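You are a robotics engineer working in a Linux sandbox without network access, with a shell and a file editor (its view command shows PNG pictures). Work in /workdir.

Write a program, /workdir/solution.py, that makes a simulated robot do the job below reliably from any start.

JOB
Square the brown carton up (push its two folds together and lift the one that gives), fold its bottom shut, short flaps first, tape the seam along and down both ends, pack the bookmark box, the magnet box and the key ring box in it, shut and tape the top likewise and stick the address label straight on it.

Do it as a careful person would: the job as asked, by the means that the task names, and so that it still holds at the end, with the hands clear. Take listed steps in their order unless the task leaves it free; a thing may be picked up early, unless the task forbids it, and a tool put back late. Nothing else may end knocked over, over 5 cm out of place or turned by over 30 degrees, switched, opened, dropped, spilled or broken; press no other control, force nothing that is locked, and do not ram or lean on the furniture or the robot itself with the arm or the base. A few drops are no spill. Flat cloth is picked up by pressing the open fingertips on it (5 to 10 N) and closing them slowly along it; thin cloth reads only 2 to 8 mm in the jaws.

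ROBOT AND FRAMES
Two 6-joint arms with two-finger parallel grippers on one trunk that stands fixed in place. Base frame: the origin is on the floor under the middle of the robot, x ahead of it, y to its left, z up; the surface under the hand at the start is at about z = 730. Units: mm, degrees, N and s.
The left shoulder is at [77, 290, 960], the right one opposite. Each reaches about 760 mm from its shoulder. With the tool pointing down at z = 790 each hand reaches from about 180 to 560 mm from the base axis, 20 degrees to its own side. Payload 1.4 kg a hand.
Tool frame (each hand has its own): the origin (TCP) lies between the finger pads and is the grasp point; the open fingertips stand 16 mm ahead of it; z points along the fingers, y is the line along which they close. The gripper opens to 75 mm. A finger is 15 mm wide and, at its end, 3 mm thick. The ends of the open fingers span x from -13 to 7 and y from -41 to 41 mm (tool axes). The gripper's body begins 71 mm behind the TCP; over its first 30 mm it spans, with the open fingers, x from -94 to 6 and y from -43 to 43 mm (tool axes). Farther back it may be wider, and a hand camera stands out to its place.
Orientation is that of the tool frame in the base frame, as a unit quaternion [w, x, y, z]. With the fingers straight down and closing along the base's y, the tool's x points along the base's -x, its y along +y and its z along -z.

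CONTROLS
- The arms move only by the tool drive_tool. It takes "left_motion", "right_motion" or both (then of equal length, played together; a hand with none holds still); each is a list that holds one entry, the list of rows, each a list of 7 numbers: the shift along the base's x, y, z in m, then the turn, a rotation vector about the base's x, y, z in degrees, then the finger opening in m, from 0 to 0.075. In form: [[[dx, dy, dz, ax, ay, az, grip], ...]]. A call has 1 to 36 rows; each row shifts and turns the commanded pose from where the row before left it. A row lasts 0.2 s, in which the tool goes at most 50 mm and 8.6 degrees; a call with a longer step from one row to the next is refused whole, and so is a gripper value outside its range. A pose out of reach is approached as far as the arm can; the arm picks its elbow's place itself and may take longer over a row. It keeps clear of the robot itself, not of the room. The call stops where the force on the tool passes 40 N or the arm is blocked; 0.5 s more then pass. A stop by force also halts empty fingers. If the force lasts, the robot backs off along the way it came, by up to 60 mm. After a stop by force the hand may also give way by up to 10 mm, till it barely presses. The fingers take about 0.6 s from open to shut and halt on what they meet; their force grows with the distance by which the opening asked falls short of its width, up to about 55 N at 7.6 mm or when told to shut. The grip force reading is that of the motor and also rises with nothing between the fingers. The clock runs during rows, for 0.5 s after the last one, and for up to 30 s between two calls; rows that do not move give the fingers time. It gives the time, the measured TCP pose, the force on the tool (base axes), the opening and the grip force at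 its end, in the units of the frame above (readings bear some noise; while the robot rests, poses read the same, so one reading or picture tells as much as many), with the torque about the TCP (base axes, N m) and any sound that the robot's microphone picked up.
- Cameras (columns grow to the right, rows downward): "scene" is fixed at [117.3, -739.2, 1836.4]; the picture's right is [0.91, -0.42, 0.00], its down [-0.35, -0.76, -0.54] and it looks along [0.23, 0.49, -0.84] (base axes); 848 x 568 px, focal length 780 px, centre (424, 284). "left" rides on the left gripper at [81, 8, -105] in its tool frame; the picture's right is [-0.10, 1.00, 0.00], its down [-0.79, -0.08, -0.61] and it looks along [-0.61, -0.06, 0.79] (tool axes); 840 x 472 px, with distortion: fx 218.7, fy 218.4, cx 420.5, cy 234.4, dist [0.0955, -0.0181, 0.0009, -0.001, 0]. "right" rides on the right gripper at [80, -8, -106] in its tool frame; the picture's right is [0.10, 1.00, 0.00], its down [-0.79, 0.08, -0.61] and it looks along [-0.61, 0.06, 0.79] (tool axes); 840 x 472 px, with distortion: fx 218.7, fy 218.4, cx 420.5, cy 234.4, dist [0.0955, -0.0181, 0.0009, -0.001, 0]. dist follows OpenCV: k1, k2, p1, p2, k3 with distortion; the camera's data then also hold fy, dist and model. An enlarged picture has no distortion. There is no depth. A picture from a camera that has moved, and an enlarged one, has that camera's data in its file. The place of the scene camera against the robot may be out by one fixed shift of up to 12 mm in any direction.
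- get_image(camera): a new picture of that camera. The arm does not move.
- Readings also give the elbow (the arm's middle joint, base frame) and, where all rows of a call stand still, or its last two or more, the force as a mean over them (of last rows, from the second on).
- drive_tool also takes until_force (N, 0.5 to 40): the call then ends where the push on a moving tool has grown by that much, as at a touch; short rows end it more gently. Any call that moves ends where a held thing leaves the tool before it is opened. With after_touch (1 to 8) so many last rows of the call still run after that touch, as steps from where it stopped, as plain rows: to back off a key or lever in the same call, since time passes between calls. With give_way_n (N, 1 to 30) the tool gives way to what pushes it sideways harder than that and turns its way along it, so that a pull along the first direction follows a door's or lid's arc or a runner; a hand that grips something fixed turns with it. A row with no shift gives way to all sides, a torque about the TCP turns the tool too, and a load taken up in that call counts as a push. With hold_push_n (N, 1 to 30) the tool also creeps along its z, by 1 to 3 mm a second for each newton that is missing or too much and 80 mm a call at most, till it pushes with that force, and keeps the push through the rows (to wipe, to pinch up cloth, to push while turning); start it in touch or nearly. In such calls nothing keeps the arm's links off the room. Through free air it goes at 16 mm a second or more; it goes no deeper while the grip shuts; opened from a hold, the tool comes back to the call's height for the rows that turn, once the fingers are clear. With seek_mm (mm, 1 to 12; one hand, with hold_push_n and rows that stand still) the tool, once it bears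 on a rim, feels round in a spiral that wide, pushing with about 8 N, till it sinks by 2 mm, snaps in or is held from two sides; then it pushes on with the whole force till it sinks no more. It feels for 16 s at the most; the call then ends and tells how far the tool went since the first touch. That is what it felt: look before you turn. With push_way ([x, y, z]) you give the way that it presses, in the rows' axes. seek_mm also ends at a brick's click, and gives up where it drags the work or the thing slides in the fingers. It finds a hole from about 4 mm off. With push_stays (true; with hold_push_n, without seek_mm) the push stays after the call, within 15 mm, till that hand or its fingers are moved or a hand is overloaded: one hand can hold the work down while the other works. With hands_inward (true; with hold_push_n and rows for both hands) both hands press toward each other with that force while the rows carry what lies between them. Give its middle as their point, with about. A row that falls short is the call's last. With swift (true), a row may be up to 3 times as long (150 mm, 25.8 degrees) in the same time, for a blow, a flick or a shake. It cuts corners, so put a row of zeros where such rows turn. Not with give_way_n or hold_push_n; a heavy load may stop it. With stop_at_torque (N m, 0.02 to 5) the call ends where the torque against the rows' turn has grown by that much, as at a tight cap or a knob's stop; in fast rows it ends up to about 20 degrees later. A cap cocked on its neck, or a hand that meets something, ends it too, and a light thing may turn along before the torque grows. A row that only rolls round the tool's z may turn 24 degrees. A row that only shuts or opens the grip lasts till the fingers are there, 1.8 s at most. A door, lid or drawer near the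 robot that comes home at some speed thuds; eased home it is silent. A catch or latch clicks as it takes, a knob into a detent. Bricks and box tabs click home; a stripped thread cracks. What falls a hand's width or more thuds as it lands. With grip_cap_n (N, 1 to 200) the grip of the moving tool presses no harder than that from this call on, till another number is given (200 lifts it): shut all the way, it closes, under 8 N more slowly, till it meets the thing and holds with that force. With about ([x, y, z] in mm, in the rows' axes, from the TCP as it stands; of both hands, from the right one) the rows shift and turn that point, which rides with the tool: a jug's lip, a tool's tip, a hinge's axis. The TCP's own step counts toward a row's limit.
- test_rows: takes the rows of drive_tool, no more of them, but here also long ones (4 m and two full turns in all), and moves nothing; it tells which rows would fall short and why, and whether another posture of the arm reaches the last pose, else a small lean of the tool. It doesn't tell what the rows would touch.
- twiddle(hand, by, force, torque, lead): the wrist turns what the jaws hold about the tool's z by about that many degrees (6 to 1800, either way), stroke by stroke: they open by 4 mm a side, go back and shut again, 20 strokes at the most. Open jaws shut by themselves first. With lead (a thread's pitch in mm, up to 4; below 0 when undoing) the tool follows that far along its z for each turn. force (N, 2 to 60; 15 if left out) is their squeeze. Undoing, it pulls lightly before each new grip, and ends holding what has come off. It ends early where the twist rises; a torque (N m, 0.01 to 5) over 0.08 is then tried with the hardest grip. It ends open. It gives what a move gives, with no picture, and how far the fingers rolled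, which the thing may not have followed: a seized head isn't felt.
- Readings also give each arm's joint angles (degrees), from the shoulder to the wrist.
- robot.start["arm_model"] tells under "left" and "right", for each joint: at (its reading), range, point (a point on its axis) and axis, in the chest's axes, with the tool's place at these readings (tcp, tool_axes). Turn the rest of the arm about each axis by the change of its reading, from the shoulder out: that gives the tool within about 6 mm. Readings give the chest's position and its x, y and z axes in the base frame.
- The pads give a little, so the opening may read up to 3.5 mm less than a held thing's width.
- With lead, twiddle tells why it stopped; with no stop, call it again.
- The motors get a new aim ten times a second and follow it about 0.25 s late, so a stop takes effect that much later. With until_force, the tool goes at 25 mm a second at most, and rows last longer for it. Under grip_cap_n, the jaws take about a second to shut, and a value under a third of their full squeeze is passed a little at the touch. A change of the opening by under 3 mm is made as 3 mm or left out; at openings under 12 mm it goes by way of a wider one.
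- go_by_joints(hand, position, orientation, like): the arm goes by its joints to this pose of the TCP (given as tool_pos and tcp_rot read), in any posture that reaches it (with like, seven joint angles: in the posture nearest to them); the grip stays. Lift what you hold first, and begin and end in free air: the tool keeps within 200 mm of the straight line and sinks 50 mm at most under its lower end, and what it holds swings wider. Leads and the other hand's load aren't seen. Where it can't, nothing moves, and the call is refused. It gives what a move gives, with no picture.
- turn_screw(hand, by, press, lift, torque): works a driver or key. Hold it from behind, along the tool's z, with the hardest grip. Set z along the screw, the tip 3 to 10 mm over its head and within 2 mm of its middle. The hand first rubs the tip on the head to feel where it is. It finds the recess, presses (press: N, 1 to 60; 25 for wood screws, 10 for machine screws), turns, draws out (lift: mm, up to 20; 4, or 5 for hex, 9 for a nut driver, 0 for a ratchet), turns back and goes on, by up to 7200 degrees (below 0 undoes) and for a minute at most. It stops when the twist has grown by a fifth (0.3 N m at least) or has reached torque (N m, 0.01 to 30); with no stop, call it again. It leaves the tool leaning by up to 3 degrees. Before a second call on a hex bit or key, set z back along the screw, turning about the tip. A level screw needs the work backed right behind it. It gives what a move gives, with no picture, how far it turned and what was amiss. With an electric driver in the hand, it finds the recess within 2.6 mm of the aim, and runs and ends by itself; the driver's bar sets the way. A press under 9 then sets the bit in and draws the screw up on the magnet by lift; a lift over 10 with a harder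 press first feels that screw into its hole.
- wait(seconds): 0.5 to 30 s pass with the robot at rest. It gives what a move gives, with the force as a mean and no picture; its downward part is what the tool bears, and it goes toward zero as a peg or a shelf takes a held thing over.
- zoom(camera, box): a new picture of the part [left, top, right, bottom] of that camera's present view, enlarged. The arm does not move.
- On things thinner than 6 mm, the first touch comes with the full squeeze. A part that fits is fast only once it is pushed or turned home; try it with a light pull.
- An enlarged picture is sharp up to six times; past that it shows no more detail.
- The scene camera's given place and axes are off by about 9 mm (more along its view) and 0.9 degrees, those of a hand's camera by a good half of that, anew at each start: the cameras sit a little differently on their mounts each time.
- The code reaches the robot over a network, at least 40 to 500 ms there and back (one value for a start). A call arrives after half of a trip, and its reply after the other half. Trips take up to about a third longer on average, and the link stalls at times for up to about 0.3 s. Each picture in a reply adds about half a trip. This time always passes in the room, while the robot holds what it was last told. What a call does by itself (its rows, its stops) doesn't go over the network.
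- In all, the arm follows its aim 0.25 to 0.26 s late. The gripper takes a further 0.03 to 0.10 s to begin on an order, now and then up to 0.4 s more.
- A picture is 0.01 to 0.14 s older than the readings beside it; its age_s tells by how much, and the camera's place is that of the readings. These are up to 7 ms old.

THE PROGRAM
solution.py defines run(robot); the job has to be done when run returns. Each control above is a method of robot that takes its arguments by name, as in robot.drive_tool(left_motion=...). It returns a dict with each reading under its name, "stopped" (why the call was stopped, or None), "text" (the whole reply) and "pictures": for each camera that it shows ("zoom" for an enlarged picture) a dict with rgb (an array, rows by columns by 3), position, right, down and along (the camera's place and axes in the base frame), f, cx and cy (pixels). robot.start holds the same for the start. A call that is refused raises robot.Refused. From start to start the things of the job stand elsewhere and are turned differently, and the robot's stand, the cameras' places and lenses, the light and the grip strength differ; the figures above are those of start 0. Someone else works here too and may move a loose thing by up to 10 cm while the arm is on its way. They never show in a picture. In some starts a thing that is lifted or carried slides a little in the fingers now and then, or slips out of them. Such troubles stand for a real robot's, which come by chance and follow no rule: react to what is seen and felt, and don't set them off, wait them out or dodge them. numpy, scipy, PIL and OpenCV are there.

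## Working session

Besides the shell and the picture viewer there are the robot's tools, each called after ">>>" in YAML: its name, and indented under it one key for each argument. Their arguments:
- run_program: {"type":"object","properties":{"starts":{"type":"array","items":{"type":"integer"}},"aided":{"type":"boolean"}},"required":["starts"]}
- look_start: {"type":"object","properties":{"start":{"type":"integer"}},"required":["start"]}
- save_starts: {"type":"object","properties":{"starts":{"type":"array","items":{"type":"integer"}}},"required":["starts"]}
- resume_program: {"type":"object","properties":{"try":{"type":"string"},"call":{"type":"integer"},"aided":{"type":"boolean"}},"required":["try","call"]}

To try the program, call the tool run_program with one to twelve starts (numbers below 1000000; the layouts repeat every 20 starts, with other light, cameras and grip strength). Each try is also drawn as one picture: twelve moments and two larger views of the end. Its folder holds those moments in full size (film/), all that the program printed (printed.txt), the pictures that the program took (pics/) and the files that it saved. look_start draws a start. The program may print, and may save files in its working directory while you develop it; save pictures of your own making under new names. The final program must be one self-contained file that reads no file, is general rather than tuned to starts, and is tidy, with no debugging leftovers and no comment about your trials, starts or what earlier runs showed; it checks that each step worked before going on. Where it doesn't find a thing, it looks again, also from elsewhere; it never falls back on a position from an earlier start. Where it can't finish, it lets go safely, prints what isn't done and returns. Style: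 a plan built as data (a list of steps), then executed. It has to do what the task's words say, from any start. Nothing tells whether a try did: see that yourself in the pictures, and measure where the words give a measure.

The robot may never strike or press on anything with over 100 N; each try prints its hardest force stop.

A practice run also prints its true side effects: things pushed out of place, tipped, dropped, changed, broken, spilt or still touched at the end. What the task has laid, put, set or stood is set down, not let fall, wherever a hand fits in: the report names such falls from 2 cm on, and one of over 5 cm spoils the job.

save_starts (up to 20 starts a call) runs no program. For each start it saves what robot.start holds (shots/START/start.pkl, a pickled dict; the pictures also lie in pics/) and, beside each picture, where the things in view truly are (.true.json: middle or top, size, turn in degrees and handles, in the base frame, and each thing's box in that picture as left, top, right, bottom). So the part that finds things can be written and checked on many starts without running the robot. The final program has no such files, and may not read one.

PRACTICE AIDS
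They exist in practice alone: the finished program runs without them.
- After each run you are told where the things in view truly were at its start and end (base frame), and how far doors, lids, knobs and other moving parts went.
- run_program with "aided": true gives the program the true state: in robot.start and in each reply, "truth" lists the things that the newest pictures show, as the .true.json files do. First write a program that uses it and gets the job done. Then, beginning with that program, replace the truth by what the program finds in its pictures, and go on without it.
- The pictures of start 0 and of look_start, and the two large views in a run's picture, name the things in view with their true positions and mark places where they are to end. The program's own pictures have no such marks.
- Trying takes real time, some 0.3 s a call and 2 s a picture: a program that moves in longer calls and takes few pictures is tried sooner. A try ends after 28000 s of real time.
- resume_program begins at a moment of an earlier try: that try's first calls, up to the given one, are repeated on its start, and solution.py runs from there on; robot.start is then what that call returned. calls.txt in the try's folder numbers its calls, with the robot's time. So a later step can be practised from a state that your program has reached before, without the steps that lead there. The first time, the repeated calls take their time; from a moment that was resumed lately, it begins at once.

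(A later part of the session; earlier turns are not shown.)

```bash
cd /workdir; cat fin/f_job.py fin/z_plan.py
```

```text
# ---------------------------------------------------------------- the job's state, and looking at it

CARTON, GUN, FEEDER = "carton", "tape gun", "label feeder"
PARK = {hand: Aim(vec(200, 500 * SIDE[hand], 1040), leaning(50 * SIDE[hand], 20), 75.0) for hand in HANDS}
CLEAR_SIGHT = ry(-9)[:, 2]  # in the tool frame: the middle of what the camera sees past the fingers
GOOD_MATCH = 0.62
Load = namedtuple("Load", "name origin gap")
Load.__doc__ = "What a hand carries: its name, how it lay before, and how far it keeps the fingers apart."


def nearest_first(*offsets):
    """All combinations of the offsets, those from the start of each list first."""
    ranks = sorted(itertools.product(*(range(len(values)) for values in offsets)), key=norm)
    return [tuple(values[k] for values, k in zip(offsets, rank)) for rank in ranks]


def both_ways(step, count):
    return [0] + [sign * step * k for k in range(1, count + 1) for sign in (1, -1)]


def displacement(a, b):
    return float(np.linalg.norm(a.outline - replace(a, centre=b.centre, rotation=b.rotation).outline, axis=1).max())


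def choose(options, score, what, enough=25, least=2):
    option, margin = best(options, score, enough)
    if margin < least:
        raise Trouble(f"there is no room to {what}")
    return option


class Job:
    """What is known of the room, and the means to look at it."""

    def __init__(self, robot):
        self.rig = Rig(robot)
        self.things = self.rig.things
        self.things.update(unknown=Unknown(vec(0, 0, 0), np.eye(3)), table=Table(vec(100, 330, TABLE_Z), np.eye(3)))
        self.tints = self.gun_home = None
        self.last_seen = None  # the carton, as opposed to where it is taken to be
        self.loads, self.lost = {}, set()
        self.holding = False  # whether the left hand keeps the long flaps down

    @property
    def carton(self):
        return self.things[CARTON]

    @carton.setter
    def carton(self, carton):
        self.things[CARTON] = carton

    @contextmanager
    def supposing(self, name, thing):
        """For planning: the room with one thing elsewhere."""
        actual, self.things[name] = self.things[name], thing
        try:
            yield
        finally:
            self.things[name] = actual

    def space(self, thing, *without, overhang=15):
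        """How far a thing would be from all others, and from hanging too far over the table's edge."""
        foot = thing.outline[thing.outline[:, 2] < thing.outline[:, 2].min() + 12]
        return min(gaps(thing.outline, self.rig.solids("table", *without)).min(),
                   overhang + 20 - self.things["table"].overhang(foot))

    def park(self, *hands):
        away = {hand: PARK[hand] for hand in hands if norm(self.rig[hand].aim.tcp - PARK[hand].tcp) > 20}
        self.rig.travel(away)

    def take(self, hand, name, aim, gap):
        """Notes that the hand has shut on a thing, which lies in it as if the hand were at the aim."""
        self.loads[hand] = Load(name, self.things.pop(name), gap)
        self.rig[hand].cargo = self.loads[hand].origin.seen_from(aim)

    def leave(self, hand, place):
        """Notes that the hand's load now lies at that place."""
        self.things[self.loads.pop(hand).name], self.rig[hand].cargo = place, None

    def sight_load(self, hand, cameras, turns=("roll", "pitch", "turn")):
        """Measures how the load lies in the hand."""
        arm, name = self.rig[hand], self.loads[hand].name
        views, here = [View(self.rig, camera) for camera in cameras], arm.here()
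        fit = refine(arm.cargo.carried(here), views, self.screens(name), ("x", "y", "z", *turns))
        if fit.match < GOOD_MATCH:
            raise Trouble(f"the {name} can't be made out in the hand")
        arm.cargo = fit.thing.seen_from(here)

    def view_from(self, hand, eye, target):
        """Takes the camera to about the eye, with the target in plain sight."""
        arm, solids, other = self.rig[hand], self.rig.solids(), self.rig[OTHER[hand]].bulk()

        def aims():
            for *shift, roll in nearest_first((0, -50, 50, -100, -160), both_ways(65, 2), (0, -50, 50, 100), both_ways(30, 3)):
                rotation = axes(target - eye - shift, SHOULDER[hand] - eye - 150 * UP) @ rz(roll) @ ry(9)
                yield Aim(eye + shift - rotation @ arm.model.mount_at, rotation, 75.0 if arm.cargo is None else 0.0)

        def score(aim, floor):
            q, margin = arm.solve(aim)
            return 3 * margin if 3 * margin <= max(floor, 0) else min(3 * margin, self.rig.clearance(hand, q, 75, solids, other))

        self.rig.travel({hand: choose(aims(), score, f"look with the {hand} hand", least=8)})
        return View(self.rig, hand)

    def screens(self, name):
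        """What may hide a thing from the cameras."""
        held = [self.rig[hand].cargo.carried(self.rig[hand].here()) for hand, load in self.loads.items() if load.name != name]
        standing = [thing for other, thing in self.things.items() if other not in (name, "unknown", "table")]
        return ROBOT_BODY + [part for thing in standing + held for part in thing.blocks()]

    def search(self, name, views):
        """Looks for a thing in all that the views show, or widely round its last place."""
        others, last = self.screens(name), self.things.get(name)
        if name == CARTON:
            if last is None:
                return find_flat_carton(views, others)
            return find_carton([last] + [self.last_seen] * (self.last_seen.upright != last.upright), views, others)
        near = None if last is None else last.centre
        if name in BOXES:
            floors = [TABLE_Z] if last is None else [TABLE_Z, TABLE_Z + 30][:1 + int(self.things["table"].overhang([near]) > -100)]
            return max((find_box(name, views, self.tints, others, near, floor) for floor in floors), key=worth)
        return (find_gun if name == GUN else find_feeder)(views, self.tints, others, near)

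    def accept(self, name, fit, doubt=0.0):
        """Notes a fit if it is good, and tells whether it was."""
        good = fit.match > GOOD_MATCH + doubt and fit.seen > 250
        if good:
            thing = fit.thing
            if name in BOXES and name in self.things:
                thing = thing.placed(thing.centre, wrap(thing.yaw, self.things[name].yaw, 180))
            self.things[name] = thing
            self.last_seen = thing if name == CARTON else self.last_seen
        return good

    def busy(self, hand):
        return hand in self.loads or self.rig[hand].cargo is not None or any(self.rig[hand].aim.push)

    def find(self, name, hand, free=(), spans=None, afresh=False):
        """Goes and looks at a thing, from more and more places until it is found."""
        views = []
        if not self.busy(OTHER[hand]):
            self.park(OTHER[hand])
        for turn, out, height, doubt in ((0, 170, 300, 0.14), (-50, 200, 280, 0.08), (50, 200, 280, 0.04), (0, 60, 350, 0)):
            target = self.things[name].centre
            away = rz(turn) @ unit(at_height(SHOULDER[hand] - target, 0))
            views.append(self.view_from(hand, target + out * away + height * UP, target))
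            close = not afresh and locate(self.things[name], views, self.screens(name), {**NEARBY, **(spans or {})}, free)
            if (close and self.accept(name, close, doubt)) or self.accept(name, self.search(name, views), doubt):
                return
        raise Trouble(f"the {name} can't be found")

    def glance(self, name, hands, free=(), spans=None):
        """Looks at a thing from where the hands are. Tells whether it was seen near its last place."""
        views = [View(self.rig, hand) for hand in hands]
        return self.accept(name, locate(self.things[name], views, self.screens(name), {**NEARBY, **(spans or {})}, free), 0.02)

    def approach(self, name, goals, free=(), leeway=18):
        """Brings the hands up to a thing and makes sure that it still lies there."""
        goals = {hand: goals[hand] for hand in HANDS if hand in goals}
        before = self.things[name]
        try:
            self.rig.travel(goals)
        except Blocked:
            self.park(*goals)
            self.rig.travel(goals)
        if not self.glance(name, goals, free):
            self.find(name, next(iter(goals)), free)
            if displacement(before, self.things[name]) < leeway:
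                self.rig.travel(goals)
        if displacement(before, self.things[name]) >= leeway:
            raise Moved(f"the {name} has moved")


CALIBRATION_JOINTS = {
    LEFT: ((43, 43, 50, 55, 123, 38), (29, 35, 70, 34, 52, -52), (19, 31, 102, -16, 20, -9),
           (50, 19, 155, -75, 110, 84), (39, 35, 62, 70, 82, -76), (-57, 13, 134, 72, 27, 3),
           (20, 39, 60, 75, 67, 58), (94, 1, 152, -72, 158, -85), (15, -73, 146, 35, 65, 62)),
    RIGHT: ((36, 42, 71, 76, 156, 94), (-35, 14, 153, -53, 30, 42), (-21, 35, 83, 66, 47, 43),
            (36, 39, 75, 78, 122, -21), (-18, 7, 115, 14, 38, -100), (32, 4, 155, -73, 121, 33),
            (57, 6, 151, -42, 158, -110), (37, 48, 45, 58, 111, 38), (32, -54, 165, -9, 123, 44))}
# Eyes and targets: a first round over the table, and a second for what that missed.
SURVEYS = ({LEFT: (((290, 230, 1090), (340, 170, 730)), ((420, 120, 1100), (580, 80, 760)), ((300, 60, 1090), (330, -30, 730))),
            RIGHT: (((300, -200, 1100), (360, -170, 730)), ((420, -300, 1100), (560, -250, 740)),
                    ((380, -500, 1090), (520, -560, 750)), ((260, -480, 1090), (300, -570, 730)))},
           {LEFT: (((260, 60, 1060), (220, 90, 730)), ((400, 280, 1080), (560, 120, 760)), ((380, -20, 1100), (480, -60, 730))),
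            RIGHT: (((260, -330, 1080), (260, -280, 730)), ((380, -120, 1100), (500, -40, 730)), ((330, -640, 1060), (440, -620, 750)))})


def look_round(job, sights, hand):
    views = [job.view_from(hand, vec(*eye), vec(*target)) for eye, target in sights[hand]]
    job.park(hand)
    return views


def survey(job):
    """Calibrates the arms on the table and the leaflet, and finds all things of the job."""
    rig, views, overview = job.rig, [], []
    job.park(*HANDS)
    for hand in HANDS:
        for joints in CALIBRATION_JOINTS[hand]:
            rig.travel({hand: Aim(*forward(hand, vec(*joints)), 75.0)})
            views.append(View(rig, hand))
        overview += look_round(job, SURVEYS[0], hand)
    views += overview
    leaflet = find_leaflet(views[::2], calibrate(rig, views))
    if leaflet.match < GOOD_MATCH:
        raise Trouble("the leaflet can't be made out")
    job.things["leaflet"], job.tints = leaflet.thing, table_tints(views)
    missing = [FEEDER, *BOXES, GUN, CARTON]
    for sights in (*SURVEYS[1:], None):
        missing = [name for name in missing if not job.accept(name, job.search(name, overview))]
        if missing and sights is None:
            raise Trouble(f"the {' and the '.join(missing)} can't be found")
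        if missing:
            overview += [view for hand in HANDS for view in look_round(job, sights, hand)]
    table = find_table(views, job.screens("table"))
    if table.match < GOOD_MATCH:
        raise Trouble("the table's edges can't be made out")
    plate = locate(Plate(vec(0, 0, 0), np.eye(3)), views, [], {"x": 21}, ["z"])
    shift = vec(-plate.thing.centre[0] * (plate.match > GOOD_MATCH), 0, 0)
    job.things["table"] = level(rig, table.thing, views, shift)
    for name in ("leaflet", FEEDER, *BOXES, GUN, CARTON):
        thing = job.things[name].varied("x", shift[0])
        job.things[name] = refine(thing, views, job.screens(name), ("x", "y", "yaw"), (4, 3, 2, 2)).thing
    del job.things["unknown"]


# ---------------------------------------------------------------- the plan

Step = namedtuple("Step", "words action arguments", defaults=((),))
PLAN = [
    Step("find the things", survey),
    Step("set the boxes aside", clear_boxes),
    Step("lay the tape gun ready", ready_gun),
    Step("square the carton up", square_up),
    Step("stand it bottom up", stand_up),
    Step("set it square", set_square),
    Step("fold the bottom's short flaps", fold_shorts),
    Step("fold the bottom's long flaps", fold_longs),
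    Step("tape the bottom", tape),
    Step("check the bottom's tape", check_tape),
    Step("set the carton sideways", set_sideways),
    Step("tip it over", tip_over),
    Step("stand it on its bottom", stand_on_bottom),
    *(Step(f"pack the {name}", pack, (name,)) for name in BOXES),
    Step("bring the carton before the robot", bring_before),
    Step("fold the top's short flaps", fold_shorts),
    Step("fold the top's long flaps", fold_longs),
    Step("tape the top", tape),
    Step("check the top's tape", check_tape),
    Step("stick the label on", stick_label),
    Step("put the tape gun back", return_gun),
]
TRIES = 4


def back_off(job, hand):
    """Lets go of the carton and takes the hand away from it."""
    arm = job.rig[hand]
    here = arm.here().gripping(max(arm.gap(), min(arm.gap() + 25, 75.0) * (arm.read("finger_force") > 4)))
    ways = [[here, here.back(back), here.back(back).up(up)] for back in (50, 25, 0) for up in (50, 20, 0)]
    way = best(ways, lambda aims, floor: min(arm.solve(aim)[1] for aim in aims[1:]), 0)[0]
    try:
        job.rig.move(*({hand: aim} for aim in way), speed=12, loose=True)
    except Trouble as trouble:
        print(f"Backing off: {trouble}.")


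def free_hands(job):
    """After a trouble: notes what has slipped out, sets down what has not, and looks for what fell."""
    rig = job.rig
    rig.take_reading(rig.robot.wait(seconds=1))
    for hand, load in list(job.loads.items()):
        if rig[hand].gap() < load.gap - 6:
            below = rig[hand].cargo.carried(rig[hand].here())
            job.leave(hand, load.origin.placed(below.centre, below.yaw))
            job.lost.add((load.name, hand))
    for hand in HANDS:
        if hand not in job.loads and not (hand == LEFT and job.holding) and norm(rig[hand].aim.tcp - PARK[hand].tcp) > 20:
            back_off(job, hand)
    for hand in list(job.loads):
        put_back(job, hand)
    for name, hand in sorted(job.lost):
        job.find(name, hand)
        job.lost.remove((name, hand))


def take_stock(job):
    """After a trouble: frees the hands and looks at the carton anew."""
    free_hands(job)
    if job.gun_home is not None and not job.holding:
        job.find(CARTON, RIGHT, afresh=True)


def attempt(job, step):
    """Tries a step a few times, and tells whether it was done."""
    tries, troubled = TRIES, False
    while tries > 0:
        try:
            if troubled:
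                take_stock(job)
            troubled = False
            step.action(job, *step.arguments)
            return True
        except Moved as news:
            print(f"About to {step.words}: {news}.")
            tries, troubled = tries - 0.25, any(map(job.busy, HANDS))
        except (Trouble, job.rig.robot.Refused) as trouble:
            print(f"Trying to {step.words}: {trouble}.")
            tries, troubled = tries - 1, True
    return False


def give_up(job):
    job.holding, job.lost = False, set()
    try:
        free_hands(job)
        job.park(*HANDS)
    except (Trouble, job.rig.robot.Refused) as trouble:
        print(f"Letting go: {trouble}.")


def run(robot):
    job = Job(robot)
    for number, step in enumerate(PLAN):
        if not attempt(job, step):
            give_up(job)
            print("Not done: " + "; ".join(step.words for step in PLAN[number:]) + ".")
            return
    print("The carton is packed, taped shut and labelled.")
```

```bash
cd /workdir/dev; cat bld; cat S; ls; sed -n 1,200p hook*.py 2>/dev/null | head -150
```

```text
#!/usr/bin/env python3
"""bld final | bld [from=RUN:STEP] [stop=STEP] [tries=N] [dev files]"""
import sys,glob,zlib,base64,os,py_compile
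src=''.join(open(f).read() for f in sorted(glob.glob('/workdir/fin/[a-z]_*.py'))); o=dict(a.split('=') for a in sys.argv[1:] if '=' in a)
if sys.argv[1:]!=['final']:
    src+='\n\n'
    if 'from' in o:
        r,k=o['from'].split(':'); d=glob.glob(f'/workdir/runs/{r}' if '_' in r else f'/workdir/runs/{r}*')[0]; f=glob.glob(f'{d}/state{int(k):02d}_*.pkl')[0]; call=int(f[:-4].split('_')[-1])
        src+=f'RESUME=({int(k)},{base64.b64encode(zlib.compress(open(f,"rb").read()))!r},{call})\n'; print('resume',os.path.basename(d),call)
    if 'stop' in o: src+=f'STOP={o["stop"]}\n'
    if 'tries' in o: src+=f'DEV_TRIES={o["tries"]}\n'
    for f in ['hook.py']+[a for a in sys.argv[1:] if '=' not in a]: src+=open('/workdir/dev/'+f).read()
open('/workdir/solution.py','w').write(src); py_compile.compile('/workdir/solution.py',doraise=True)
#!/bin/bash
# S RUN : one-line summaries of all tries of a run number (and later ones)
for d in $(ls -d /workdir/runs/* | awk -F/ -v n=$1 '{split($4,a,"_"); if (a[1]+0>=n+0) print}'); do
echo "$(basename $d): last step $(grep -E '^== [0-9]+ (done|FAILED)' $d/log.txt | tail -1 | cut -d' ' -f2,3) cpu $(grep -E '^== .* cpu' $d/log.txt | awk '{s+=$NF} END {print s}') rej $(grep -c REJECTED $d/log.txt)"; grep -E "^PRINT (Trying|About|Back)|Error" $d/log.txt | cut -c7-170 | sed 's/^/    /'; done
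G
L
S
T
Z
a1.py
a2.py
a3.py
an.py
ba.py
ba2.py
ba3.py
ba4.py
bld
c1.py
c10.py
c11.py
c2.py
c3.py
c4.py
c5.py
c6.py
c7.py
c8.py
c9.py
cam.py
dry
dry2
dry3.py
e1.py
e2.py
e3.py
e4.py
ed.py
g1.py
g10.py
g11.py
g12.py
g13.py
g14.py
g15.py
g16.py
g2.py
g3.py
g4.py
g5.py
g6.py
g7.py
g8.py
g9.py
h1.py
hdr.py
hook.py
k1.py
k10.py
k11.py
k12.py
k13.py
k14.py
k2.py
k3.py
k4.py
k5.py
k6.py
k7.py
k8.py
k9.py
kin.py
lay.py
lib.py
mk
mont.py
off.py
op.py
p1.py
p2.py
p3.py
p4.py
p5.py
p6.py
q1.py
q2.py
q3.py
s1.py
st.py
t1.py
t10.py
t11.py
t12.py
t13.py
t14.py
t15.py
t16.py
t17.py
t18.py
t19.py
t2.py
t20.py
t21.py
t22.py
t23.py
t24.py
t25.py
t26.py
t27.py
t28.py
t29.py
t3.py
t30.py
t31.py
t32.py
t33.py
t34.py
t4.py
t5.py
t6.py
t7.py
t8.py
t9.py
u.py
why.py


# ======================= DEV HOOKS =======================
import pickle, time, base64, zlib, traceback, copy, builtins, sys, types
np.set_printoptions(precision=1, suppress=True, linewidth=200)
_log = open('log.txt', 'w')
def log(*a): builtins.print(*a, file=_log, flush=True)
class Spy:
    def __init__(s, rb):
        s.rb, s.start, s.Refused, s.n, s.truth, s.r, s.pics = rb, rb.start, rb.Refused, 0, {}, rb.start, 0
        s.note(rb.start)
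    def note(s, r):
        for t in r.get('truth', []): s.truth[t['name'].replace('brown carton ', '')] = t
    def __getattr__(s, name):
        def call(**k):
            r = getattr(s.rb, name)(**k); s.n += 1; s.note(r)
            if name in ('get_image', 'zoom'): s.pics += 1; return r
            s.r = r
            extra = [(l if 'out of reach' in l else l.split(';')[0][:110]) for l in r['text'].split('\n') if l and not l.startswith(('stops so far', 'left_', 'right_', 'time_s', 'chest', 'left joints', 'right joints'))]
            f = sys._getframe(1); names = []
            while f:
                if f.f_code.co_name not in ('send', '<lambda>', 'run', '<module>', 'follow') and 'solution' in f.f_code.co_filename: names.append(f'{f.f_code.co_name}:{f.f_lineno}' if f.f_code.co_name not in ('move', 'travel', 'grip', 'settle', 'feel_down') else f.f_code.co_name[0])
                f = f.f_back
            hs = [h for h in HANDS if h + '_motion' in k]
            def true(h):
                q = vec(*r[h + '_joint angles'])[[0, 1, 3, 4, 5, 6]]; p, R = RIG[0][h].pose(q + RIG[0][h].model.error(q)); return p + R @ TIP
            def lag(h):
                if norm(r[h + '_contact_force']) < 7: return ''
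                return ' d' + str(np.round(RIG[0][h].sent[0] + 1000 * np.sum(k[h + '_motion'][0], 0)[:3] - r[h + '_tool_pos']).astype(int).tolist())
            log(f'#{s.n}', '/'.join([n for n in names if len(n) > 1][:1] + [n for n in names if len(n) == 1][-1:]), *[f'{h[0].upper()}{true(h).round().astype(int).tolist()} F{np.round(r[h + "_contact_force"]).astype(int).tolist()} g{r[h + "_finger_gap"]:.0f}{lag(h)}'.replace(', ', ',') for h in hs], s.state(), *(['>>'] + extra if extra else []))
            return r
        return call
    def state(s):
        T = s.truth; f = lambda n: (f'{T[n]["now"]:.0f}' if n in T else '?')
        o = (f'c{np.round(s.carton()[0]).astype(int).tolist()}'.replace(', ', ',') + ' w' + f('left wall') if 'left wall' in T else '') + ''.join(' ' + e[0] + ':' + ','.join(f(f'{a} {e} flap') for a in ('left', 'right', 'front', 'back')) for e in ('bottom', 'top') if 'left wall' in T)
        o = o.replace('-0,', '0,').replace('-0 ', '0 ')
        if o == getattr(s, 'last', None): return ''
        s.last = o; return o
    def carton(s):
        T = s.truth
        if 'right wall' in T: return ((vec(*T['left wall']['centre']) + T['right wall']['centre']) / 2,)
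        return (vec(*T['left wall']['centre']),)
RIG = []; SPY = []; _views = open('views.pkl', 'wb')
_rig_init, _view_init = Rig.__init__, View.__init__
def _ri(self, robot): _rig_init(self, robot); RIG[:] = [self]
def _vi(self, rig, hand):
    _view_init(self, rig, hand); self.number = SPY[0].pics
    pickle.dump(dict({k: v for k, v in self.__dict__.items() if k not in ('rgb', 'free_range')}, truth=dict(SPY[0].truth), call=SPY[0].n), _views); _views.flush()
Rig.__init__, View.__init__ = _ri, _vi
class Pk(pickle.Pickler):
    def persistent_id(s, o):
        if isinstance(o, Spy): return 'robot'
        if isinstance(o, View): return 'view'
        if o is _Job: return 'class _Job'
        if isinstance(o, type) and globals().get(o.__name__) is o and o.__module__ not in ('builtins', 'numpy'): return 'class ' + o.__name__
class Un(pickle.Unpickler):
    def persistent_load(s, i): return SPY[0] if i == 'robot' else None if i == 'view' else globals()[i[6:]]
def dump(o, name):
    with open(name, 'wb') as f: Pk(f).dump(o)
def undump(b):
    import io
    return Un(io.BytesIO(b)).load()
def upgrade(job):
    for k, v in dict(holding=False, loads={}, lost=set(), last_seen=None).items(): job.__dict__.setdefault(k, v)
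    return job
_sight = Job.sight_load
def _sl(self, hand, cameras, *more):
    arm = self.rig[hand]; a = arm.cargo; name = self.loads[hand].name
    if not globals().get('DRY'): dump(self, f'load{SPY[0].pics + len(cameras):03d}.pkl')
    try: _sight(self, hand, cameras, *more)
    finally:
        b = arm.cargo; p = GUN_ROLLER if name == GUN else vec(0, 0, 0); T = SPY[0].truth if SPY[0] else {}
        log(f'  load {name.split()[0]} p{SPY[0] and SPY[0].pics} shift{(b.at(*p) - a.at(*p)).round(1).tolist()} turn{turn_of(a.rotation.T @ b.rotation).round(1).tolist()}', truth_error(name, b.carried(arm.here()), T))
Job.sight_load = _sl
def spy(robot): SPY[:] = [Spy(robot)]; return SPY[0]
_accept = Job.accept
def truth_error(name, thing, T):
    try:
        if name == CARTON:
            W = np.array([T[n + ' wall']['centre'] for n in ('left', 'right', 'back') if n + ' wall' in T], float)
            M = np.array([thing.at(*thing.wall(s)[0]) for s in SIDES]); E = M[cdist(W, M).argmin(1)] - W
            return f'err{E.mean(0).round().astype(int).tolist()}~{np.abs(E - E.mean(0)).max():.0f} sh{thing.shear:.0f} fl{np.round(thing.flaps).astype(int).tolist()}'
        t = T[{GUN: 'teal tape gun', FEEDER: 'address label'}.get(name, name)]
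        return f'err{(thing.centre - t["centre"]).round().astype(int).tolist()} {wrap(thing.yaw - t["yaw"], 0, 90):.1f}'
    except Exception as e: return '?'
def _acc(self, name, fit, *a):
    ok = _accept(self, name, fit, *a); t = fit.thing
    log(f'  see {name.split()[0]} p{SPY[0].pics} m{fit.match:.2f}/{fit.seen} {t.centre.round().astype(int).tolist()} y{t.yaw:.0f} {truth_error(name, t, SPY[0].truth)}'.replace(', ', ','), '' if ok else 'REJECTED')
    if not globals().get('DRY'): dump(dict(name=name, fit=fit, things=self.things, pics=SPY[0].pics, models={h: self.rig[h].model for h in HANDS}), f'fit{SPY[0].pics:03d}.pkl') if SPY[0].pics > 25 or RESUME else None
    return ok
Job.accept = _acc
RESUME = globals().get('RESUME'); STOP = globals().get('STOP', 999); TRIES = globals().get('DEV_TRIES', TRIES)
def print(*a): log('PRINT', *a)
_attempt, _run, _Job = attempt, run, Job
def attempt(job, step):
    if job.rig.heard: log('HEARD', *job.rig.heard); job.rig.heard.clear()
    k = [id(s) for s in PLAN].index(id(step)); first = RESUME[0] if RESUME else 0
    if k < first or k > STOP: return True
    t = time.process_time(); log(f'== {k} {step.words}')
    try: ok = _attempt(job, step)
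    except Exception: log(traceback.format_exc()[-900:]); raise
    log(f'== {k} {"done" if ok else "FAILED"} call {SPY[0].n + (RESUME[2] if RESUME else 0)} cpu {time.process_time() - t:.0f}')
    if ok: dump(job, f'state{k + 1:02d}_{SPY[0].n + (RESUME[2] if RESUME else 0)}.pkl')
    return ok
def run(robot):
    global Job
    robot = spy(robot)
    if RESUME:
        job = undump(zlib.decompress(base64.b64decode(RESUME[1]))); RIG[:] = [job.rig]; Job = lambda robot: job; upgrade(job)
        if globals().get('PATCH'): PATCH(job)
    _run(robot)
```

```bash
cd /workdir/dev; cat off.py | head -40; ls /tmp/off | head -60; grep -n "^== " ../runs/088_start2/log.txt | head -50
```

```text
"""offline access to the final modules and to recorded runs"""
import sys,os,glob,types,json,pickle
os.makedirs('/tmp/off',exist_ok=True); os.chdir('/tmp/off')
_src=''.join(open(f).read() for f in sorted(glob.glob('/workdir/fin/[a-z]_*.py')))+open('/workdir/dev/hook.py').read()
mod=types.ModuleType('solution'); sys.modules['solution']=mod; exec(compile(_src,'/tmp/off/solution.py','exec'),mod.__dict__); open('/tmp/off/solution.py','w').write(_src)
globals().update({k:v for k,v in mod.__dict__.items() if not k.startswith('__')})
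mod.Fixed=namedtuple('Fixed','solids'); mod.SPY[:]=[None]; mod._log=sys.stdout
def rundir(r): return sorted(glob.glob(f'/workdir/runs/{r}' if '_' in r else f'/workdir/runs/{r}*'))[0] if r else sorted(glob.glob('/workdir/runs/*'),key=os.path.getmtime)[-1]
def obj(r,name): return undump(open(glob.glob(f'{rundir(r)}/{name}*')[0],'rb').read())
def metas(r):
    f=open(rundir(r)+'/views.pkl','rb'); o=[]
    while True:
        try: o.append(pickle.load(f))
        except EOFError: return o
def views_of(r,rig=None,pick=None):
    fs=[f for f in sorted(glob.glob(rundir(r)+'/pics/*.png'),key=lambda f:int(os.path.basename(f).split('_')[0])) if not os.path.basename(f).startswith('000')]
    M=metas(r); o=[]; fs=fs[len(fs)-M[-1]['number']:] if len(fs)>M[-1]['number'] and False else fs
    for k,m in enumerate(M):
        if pick is not None and k not in pick and k-len(M) not in pick: continue
        v=View.__new__(View); v.__dict__.update(m); v.file=fs[m['number']-1]; assert v.hand in v.file,(v.file,v.hand); v.rgb=cv2.imread(v.file)[...,::-1].copy()
        if rig: v.place(rig)
        o.append(v)
    return o
def save(im,n='a'): cv2.imwrite(f'/workdir/w/{n}.png',np.ascontiguousarray(im[...,::-1]))
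def tile(ims,cols):
    ims=list(ims)+[np.zeros_like(ims[0])]*(-len(ims)%cols); return np.vstack([np.hstack(ims[i:i+cols]) for i in range(0,len(ims),cols)])
def true_things(s):
    T={}
    for f in glob.glob(f'/workdir/shots/{s%20}/pics/*.true.json'):
        for t in json.load(open(f))['things']: T[t['name']]=t
    return T

def shots(run,pics):
    """the views with these picture numbers, placed"""
    job=undump(open(sorted(glob.glob(rundir(run)+'/state*'))[0],'rb').read())
    return views_of(run,job.rig,[k for k,m in enumerate(metas(run)) if m['number'] in pics])
def drawn(v,things,col=(255,0,0),im=None):
    im=v.rgb.copy() if im is None else im
    for t in things:
        for a,b in t.edges():
X1.npy
X12.npy
X15.npy
X18.npy
X19.npy
X4.npy
X5.npy
X9.npy
dry11_2.pkl
dry11_3.pkl
dry11_4.pkl
dry11_5.pkl
dry11_6.pkl
dry11_7.pkl
dry11_8.pkl
dry12_2.pkl
dry12_3.pkl
dry12_4.pkl
dry12_5.pkl
dry12_6.pkl
dry12_7.pkl
dry12_8.pkl
dry13_2.pkl
dry13_3.pkl
dry13_4.pkl
dry13_5.pkl
dry13_6.pkl
dry13_7.pkl
dry13_8.pkl
dry15_2.pkl
dry15_3.pkl
dry15_4.pkl
dry15_5.pkl
dry15_6.pkl
dry15_7.pkl
dry15_8.pkl
dry17_2.pkl
dry17_3.pkl
dry17_4.pkl
dry17_5.pkl
dry17_6.pkl
dry17_7.pkl
dry17_8.pkl
dry18_2.pkl
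dry18_3.pkl
dry18_4.pkl
dry18_5.pkl
dry18_6.pkl
dry18_7.pkl
dry18_8.pkl
dry19_2.pkl
dry19_3.pkl
dry19_4.pkl
dry19_5.pkl
dry19_6.pkl
dry19_7.pkl
dry19_8.pkl
dry1_2.pkl
dry1_3.pkl
dry1_4.pkl
1:== 0 find the things
53:== 0 done call 70 cpu 41
54:== 1 set the boxes aside
89:== 1 done call 104 cpu 3
90:== 2 lay the tape gun ready
111:== 2 done call 124 cpu 1
112:== 3 square the carton up
211:== 3 done call 227 cpu 8
212:== 4 stand it bottom up
231:== 4 done call 245 cpu 1
232:== 5 set it square
258:== 5 done call 274 cpu 3
259:== 6 fold the bottom's short flaps
272:== 6 done call 289 cpu 2
273:== 7 fold the bottom's long flaps
315:== 7 done call 332 cpu 2
316:== 8 tape the bottom
375:== 8 done call 391 cpu 1
377:== 9 lay the tape gun down
387:== 9 done call 400 cpu 0
388:== 10 set the carton sideways
439:== 10 done call 452 cpu 10
440:== 11 tip it over
464:== 11 done call 476 cpu 1
465:== 12 stand it on its bottom
484:== 12 done call 494 cpu 1
485:== 13 pack the bookmark box
529:== 13 done call 537 cpu 2
530:== 14 pack the magnet box
574:== 14 done call 580 cpu 2
575:== 15 pack the key ring box
617:== 15 done call 621 cpu 2
618:== 16 bring the carton before the robot
631:== 16 done call 635 cpu 1
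632:== 17 fold the top's short flaps
645:== 17 done call 650 cpu 2
646:== 18 fold the top's long flaps
690:== 18 done call 695 cpu 3
691:== 19 tape the top
752:== 19 done call 756 cpu 1
754:== 20 lay the tape gun down again
765:== 20 done call 766 cpu 0
766:== 21 stick the label on
848:== 21 FAILED call 839 cpu 50
```

```bash
cd /workdir/dev; cat > /tmp/d8.py <<'E'
import sys; sys.argv=['x']
sys.path.insert(0,'/workdir/dev')
from dry3 import *
def roll2(job, stops):
    arm = job.rig[RIGHT]
    for stop in stops:
        job.rig.move({RIGHT: roller_aim(arm.cargo, job.carton, stop)}, speed=8, turn=4)
        builtins.print(stop, (arm.here().point - arm.aim.point).round())
        arm.correct(0.7, job.carton.rotation @ (stop.against or NO_PUSH))
mod.roll=roll2; mod.land=lambda job:roll2(job,[Stop(-97,17,10)])
job=undump(open('/tmp/off/dry2_8.pkl','rb').read()); job.rig.robot=Mock(upgrade(job))
PLAN[8].action(job)
E
python3 /tmp/d8.py
```

```text
Stop(along=-165, height=-30, pitch=5, against=None, force=0.0) [16.  1. 14.]
Stop(along=-150, height=-42, pitch=2, against=None, force=0.0) [4. 1. 4.]
Stop(along=-135, height=-42, pitch=2, against=None, force=0.0) [2. 0. 1.]
Stop(along=-128, height=-42, pitch=2, against=(0, 1, 0), force=0.0) [ 1. -0.  0.]
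Stop(along=-125, height=-42, pitch=2, against=(0, 1, 0), force=4.5) [-39.  26.  -2.]
Stop(along=-125, height=-24, pitch=2, against=(0, 1, 0), force=4.5) [-36.  31.  -1.]
Stop(along=-125, height=-6, pitch=2, against=(0, 1, 0), force=4.5) [-34.  32.  -0.]
Stop(along=-124, height=7, pitch=2, against=(0, 1, 0), force=1) [-4. 12.  6.]
Stop(along=-120, height=17, pitch=4, against=(0, 1, 0), force=0.0) [3. 2. 4.]
Stop(along=-108, height=17, pitch=8, against=None, force=0.0) [ 3. -1.  2.]
Stop(along=-97, height=17, pitch=10, against=None, force=0.0) [ 2. -1.  1.]
Stop(along=-72, height=11.5, pitch=10, against=(0, 0, -1), force=7) [-26.  -8. -23.]
Stop(along=-45, height=11.5, pitch=10, against=(0, 0, -1), force=7) [ -8.  -3. -24.]
Stop(along=-15, height=11.5, pitch=10, against=(0, 0, -1), force=7) [ -2.  -1. -24.]
Stop(along=15, height=11.5, pitch=10, against=(0, 0, -1), force=7) [ -1.  -0. -24.]
Stop(along=40, height=11.5, pitch=20, against=(0, 0, -1), force=7) [ -4.   3. -26.]
Stop(along=62, height=11.5, pitch=30, against=(0, 0, -1), force=7) [ -4.   4. -26.]
Stop(along=84, height=11.5, pitch=40, against=(0, 0, -1), force=7) [ -3.   5. -26.]
Stop(along=100, height=11.5, pitch=48, against=(0, 0, -1), force=7) [ -2.   3. -26.]
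Stop(along=116, height=11.5, pitch=50, against=(0, 0, -1), force=5) [  2.  -1. -20.]
Stop(along=138, height=11.5, pitch=50, against=(0, 0, -1), force=4) [  2.  -1. -18.]
Stop(along=138, height=-2, pitch=50, against=None, force=0.0) [ 7. -8. -6.]
Stop(along=135, height=-14, pitch=50, against=None, force=0.0) [ 2. -2. -2.]
Stop(along=125, height=-14, pitch=50, against=(0, -1, 0), force=4) [  8. -28.   9.]
Stop(along=125, height=-28, pitch=50, against=(0, -1, 0), force=4) [ 15. -21.   3.]
Stop(along=125, height=-44, pitch=50, against=(0, -1, 0), force=4) [ 18. -19.   1.]
Stop(along=140, height=-44, pitch=50, against=(0, -1, 0), force=0.0) [10. 10. -7.]
Stop(along=160, height=-42, pitch=45, against=None, force=0.0) [ 3.  4. -2.]
Stop(along=175, height=-42, pitch=35, against=None, force=0.0) [-0.  4. -0.]
Stop(along=190, height=-42, pitch=25, against=None, force=0.0) [-1.  5.  1.]
Stop(along=200, height=-42, pitch=20, against=None, force=0.0) [-1.  3.  1.]
Stop(along=210, height=-42, pitch=15, against=None, force=0.0) [-1.  3.  1.]
Stop(along=220, height=-42, pitch=10, against=None, force=0.0) [-1.  2.  1.]
Stop(along=230, height=-42, pitch=10, against=None, force=0.0) [-0.  0.  0.]
Stop(along=240, height=-42, pitch=10, against=None, force=0.0) [-0. -0. -0.]
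Stop(along=240, height=40, pitch=10, against=None, force=0.0) [-0. -0. -0.]
```

```bash
cd /workdir/dev; python3 - <<'E'
s=open('dry3.py').read()
s=s.replace("mod.bare=lambda *a:0; mod.land=lambda job:roll(job,[Stop(-97,17,10)])","""def _roll(job,stops):
    for stop in stops: job.rig.move({RIGHT: roller_aim(job.rig[RIGHT].cargo, job.carton, stop)}, speed=8, turn=4)
mod.bare=lambda *a:0; mod.roll=_roll; mod.land=lambda job:_roll(job,[Stop(-97,17,10)])""")
open('dry3.py','w').write(s)
E
(V=1 python3 dry3.py 8 22 2 3 6 7 8 9 11 > /tmp/dA.txt 2>&1 &  V=1 python3 dry3.py 8 22 1 5 12 13 15 17 18 19 > /tmp/dB.txt 2>&1; wait); cat /tmp/dA.txt /tmp/dB.txt | cut -c1-600
```

```text
2 ok 328c 69p 6s ttco:16@400,-50,78 stcu:20 stcu:20 ftsf:45@380,-80,0 ttc:21@425,-100,46 ftl:14@400,-175,46 stc:51 stc:111 mttg:44
3 ok 319c 65p 5s ttco:15@430,-50,72 stcu:20 stcu:20 ftsf:30@380,-80,0 ttc:20@410,-80,46 mttg:64
6 ok 321c 65p 5s ttco:16@400,-70,78 stcu:20 stcu:20 ftsf:21@380,-80,8 ttc:18@395,-120,41 mttg:17
7 ok 319c 65p 4s ttco:16@400,-50,78 stcu:20 stcu:20 ftsf:45@380,-80,0 ttc:16@410,-100,46 mttg:20
8 ok 319c 65p 4s ttco:16@400,-50,78 stcu:18 stcu:18 ftsf:45@380,-80,0 ttc:19@410,-100,46 mttg:16
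9 ok 329c 69p 6s ttco:15@370,-10,84 stcu:20 stcu:20 ftsf:40@380,-80,0 ttc:18@395,-120,41 ftl:14@395,-170,53 stc:43 stc:110 mttg:62
11 ok 319c 65p 5s ttco:12@415,-30,84 stcu:20 stcu:20 ftsf:44@380,-80,0 ttc:16@410,-100,46 mttg:41
1 FAIL 10 Trouble('no room to turn the carton over') set_sideways:2743 choose:38 63c 7p 2s ttco:-4@385,-30,78
5 FAIL 21 Trouble('no room to fetch the label') stick_label:2968 make_way:2946 choose:38 277c 59p 13s ttco:8@415,-70,72 stcu:20 stcu:20 ftsf:27@380,-105,0 ttc:15@380,-160,36 ftl:1@355,-260,36(5s)
12 ok 319c 65p 5s ttco:11@415,-30,84 stcu:19 stcu:19 ftsf:42@380,-80,0 ttc:18@410,-100,46 mttg:44
13 ok 319c 65p 4s ttco:16@400,-50,78 stcu:20 stcu:20 ftsf:45@380,-80,0 ttc:20@410,-100,46 mttg:39
15 ok 305c 63p 5s ttco:18@415,-30,84 stcu:18 stcu:18 ftsf:41@380,-80,0 ttc:16@410,-100,46 mttg:40
17 ok 329c 69p 6s ttco:16@400,-50,78 stcu:20 stcu:20 ftsf:45@380,-80,0 ttc:18@425,-100,51 ftl:14@400,-200,51 stc:45 stc:88 mttg:34
18 ok 328c 69p 8s ttco:9@370,-10,84 stcu:20 stcu:20 ftsf:35@380,-80,0 ttc:18@410,-100,46 ftl:14@410,-250,70 stc:90 stc:98 mttg:63
19 ok 319c 65p 5s ttco:13@415,-30,84 stcu:18 stcu:18 ftsf:35@380,-80,0 ttc:21@425,-100,46 mttg:36
```

```bash
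cd /workdir/dev; ./bld tries=3
```

```text
(no output)
```

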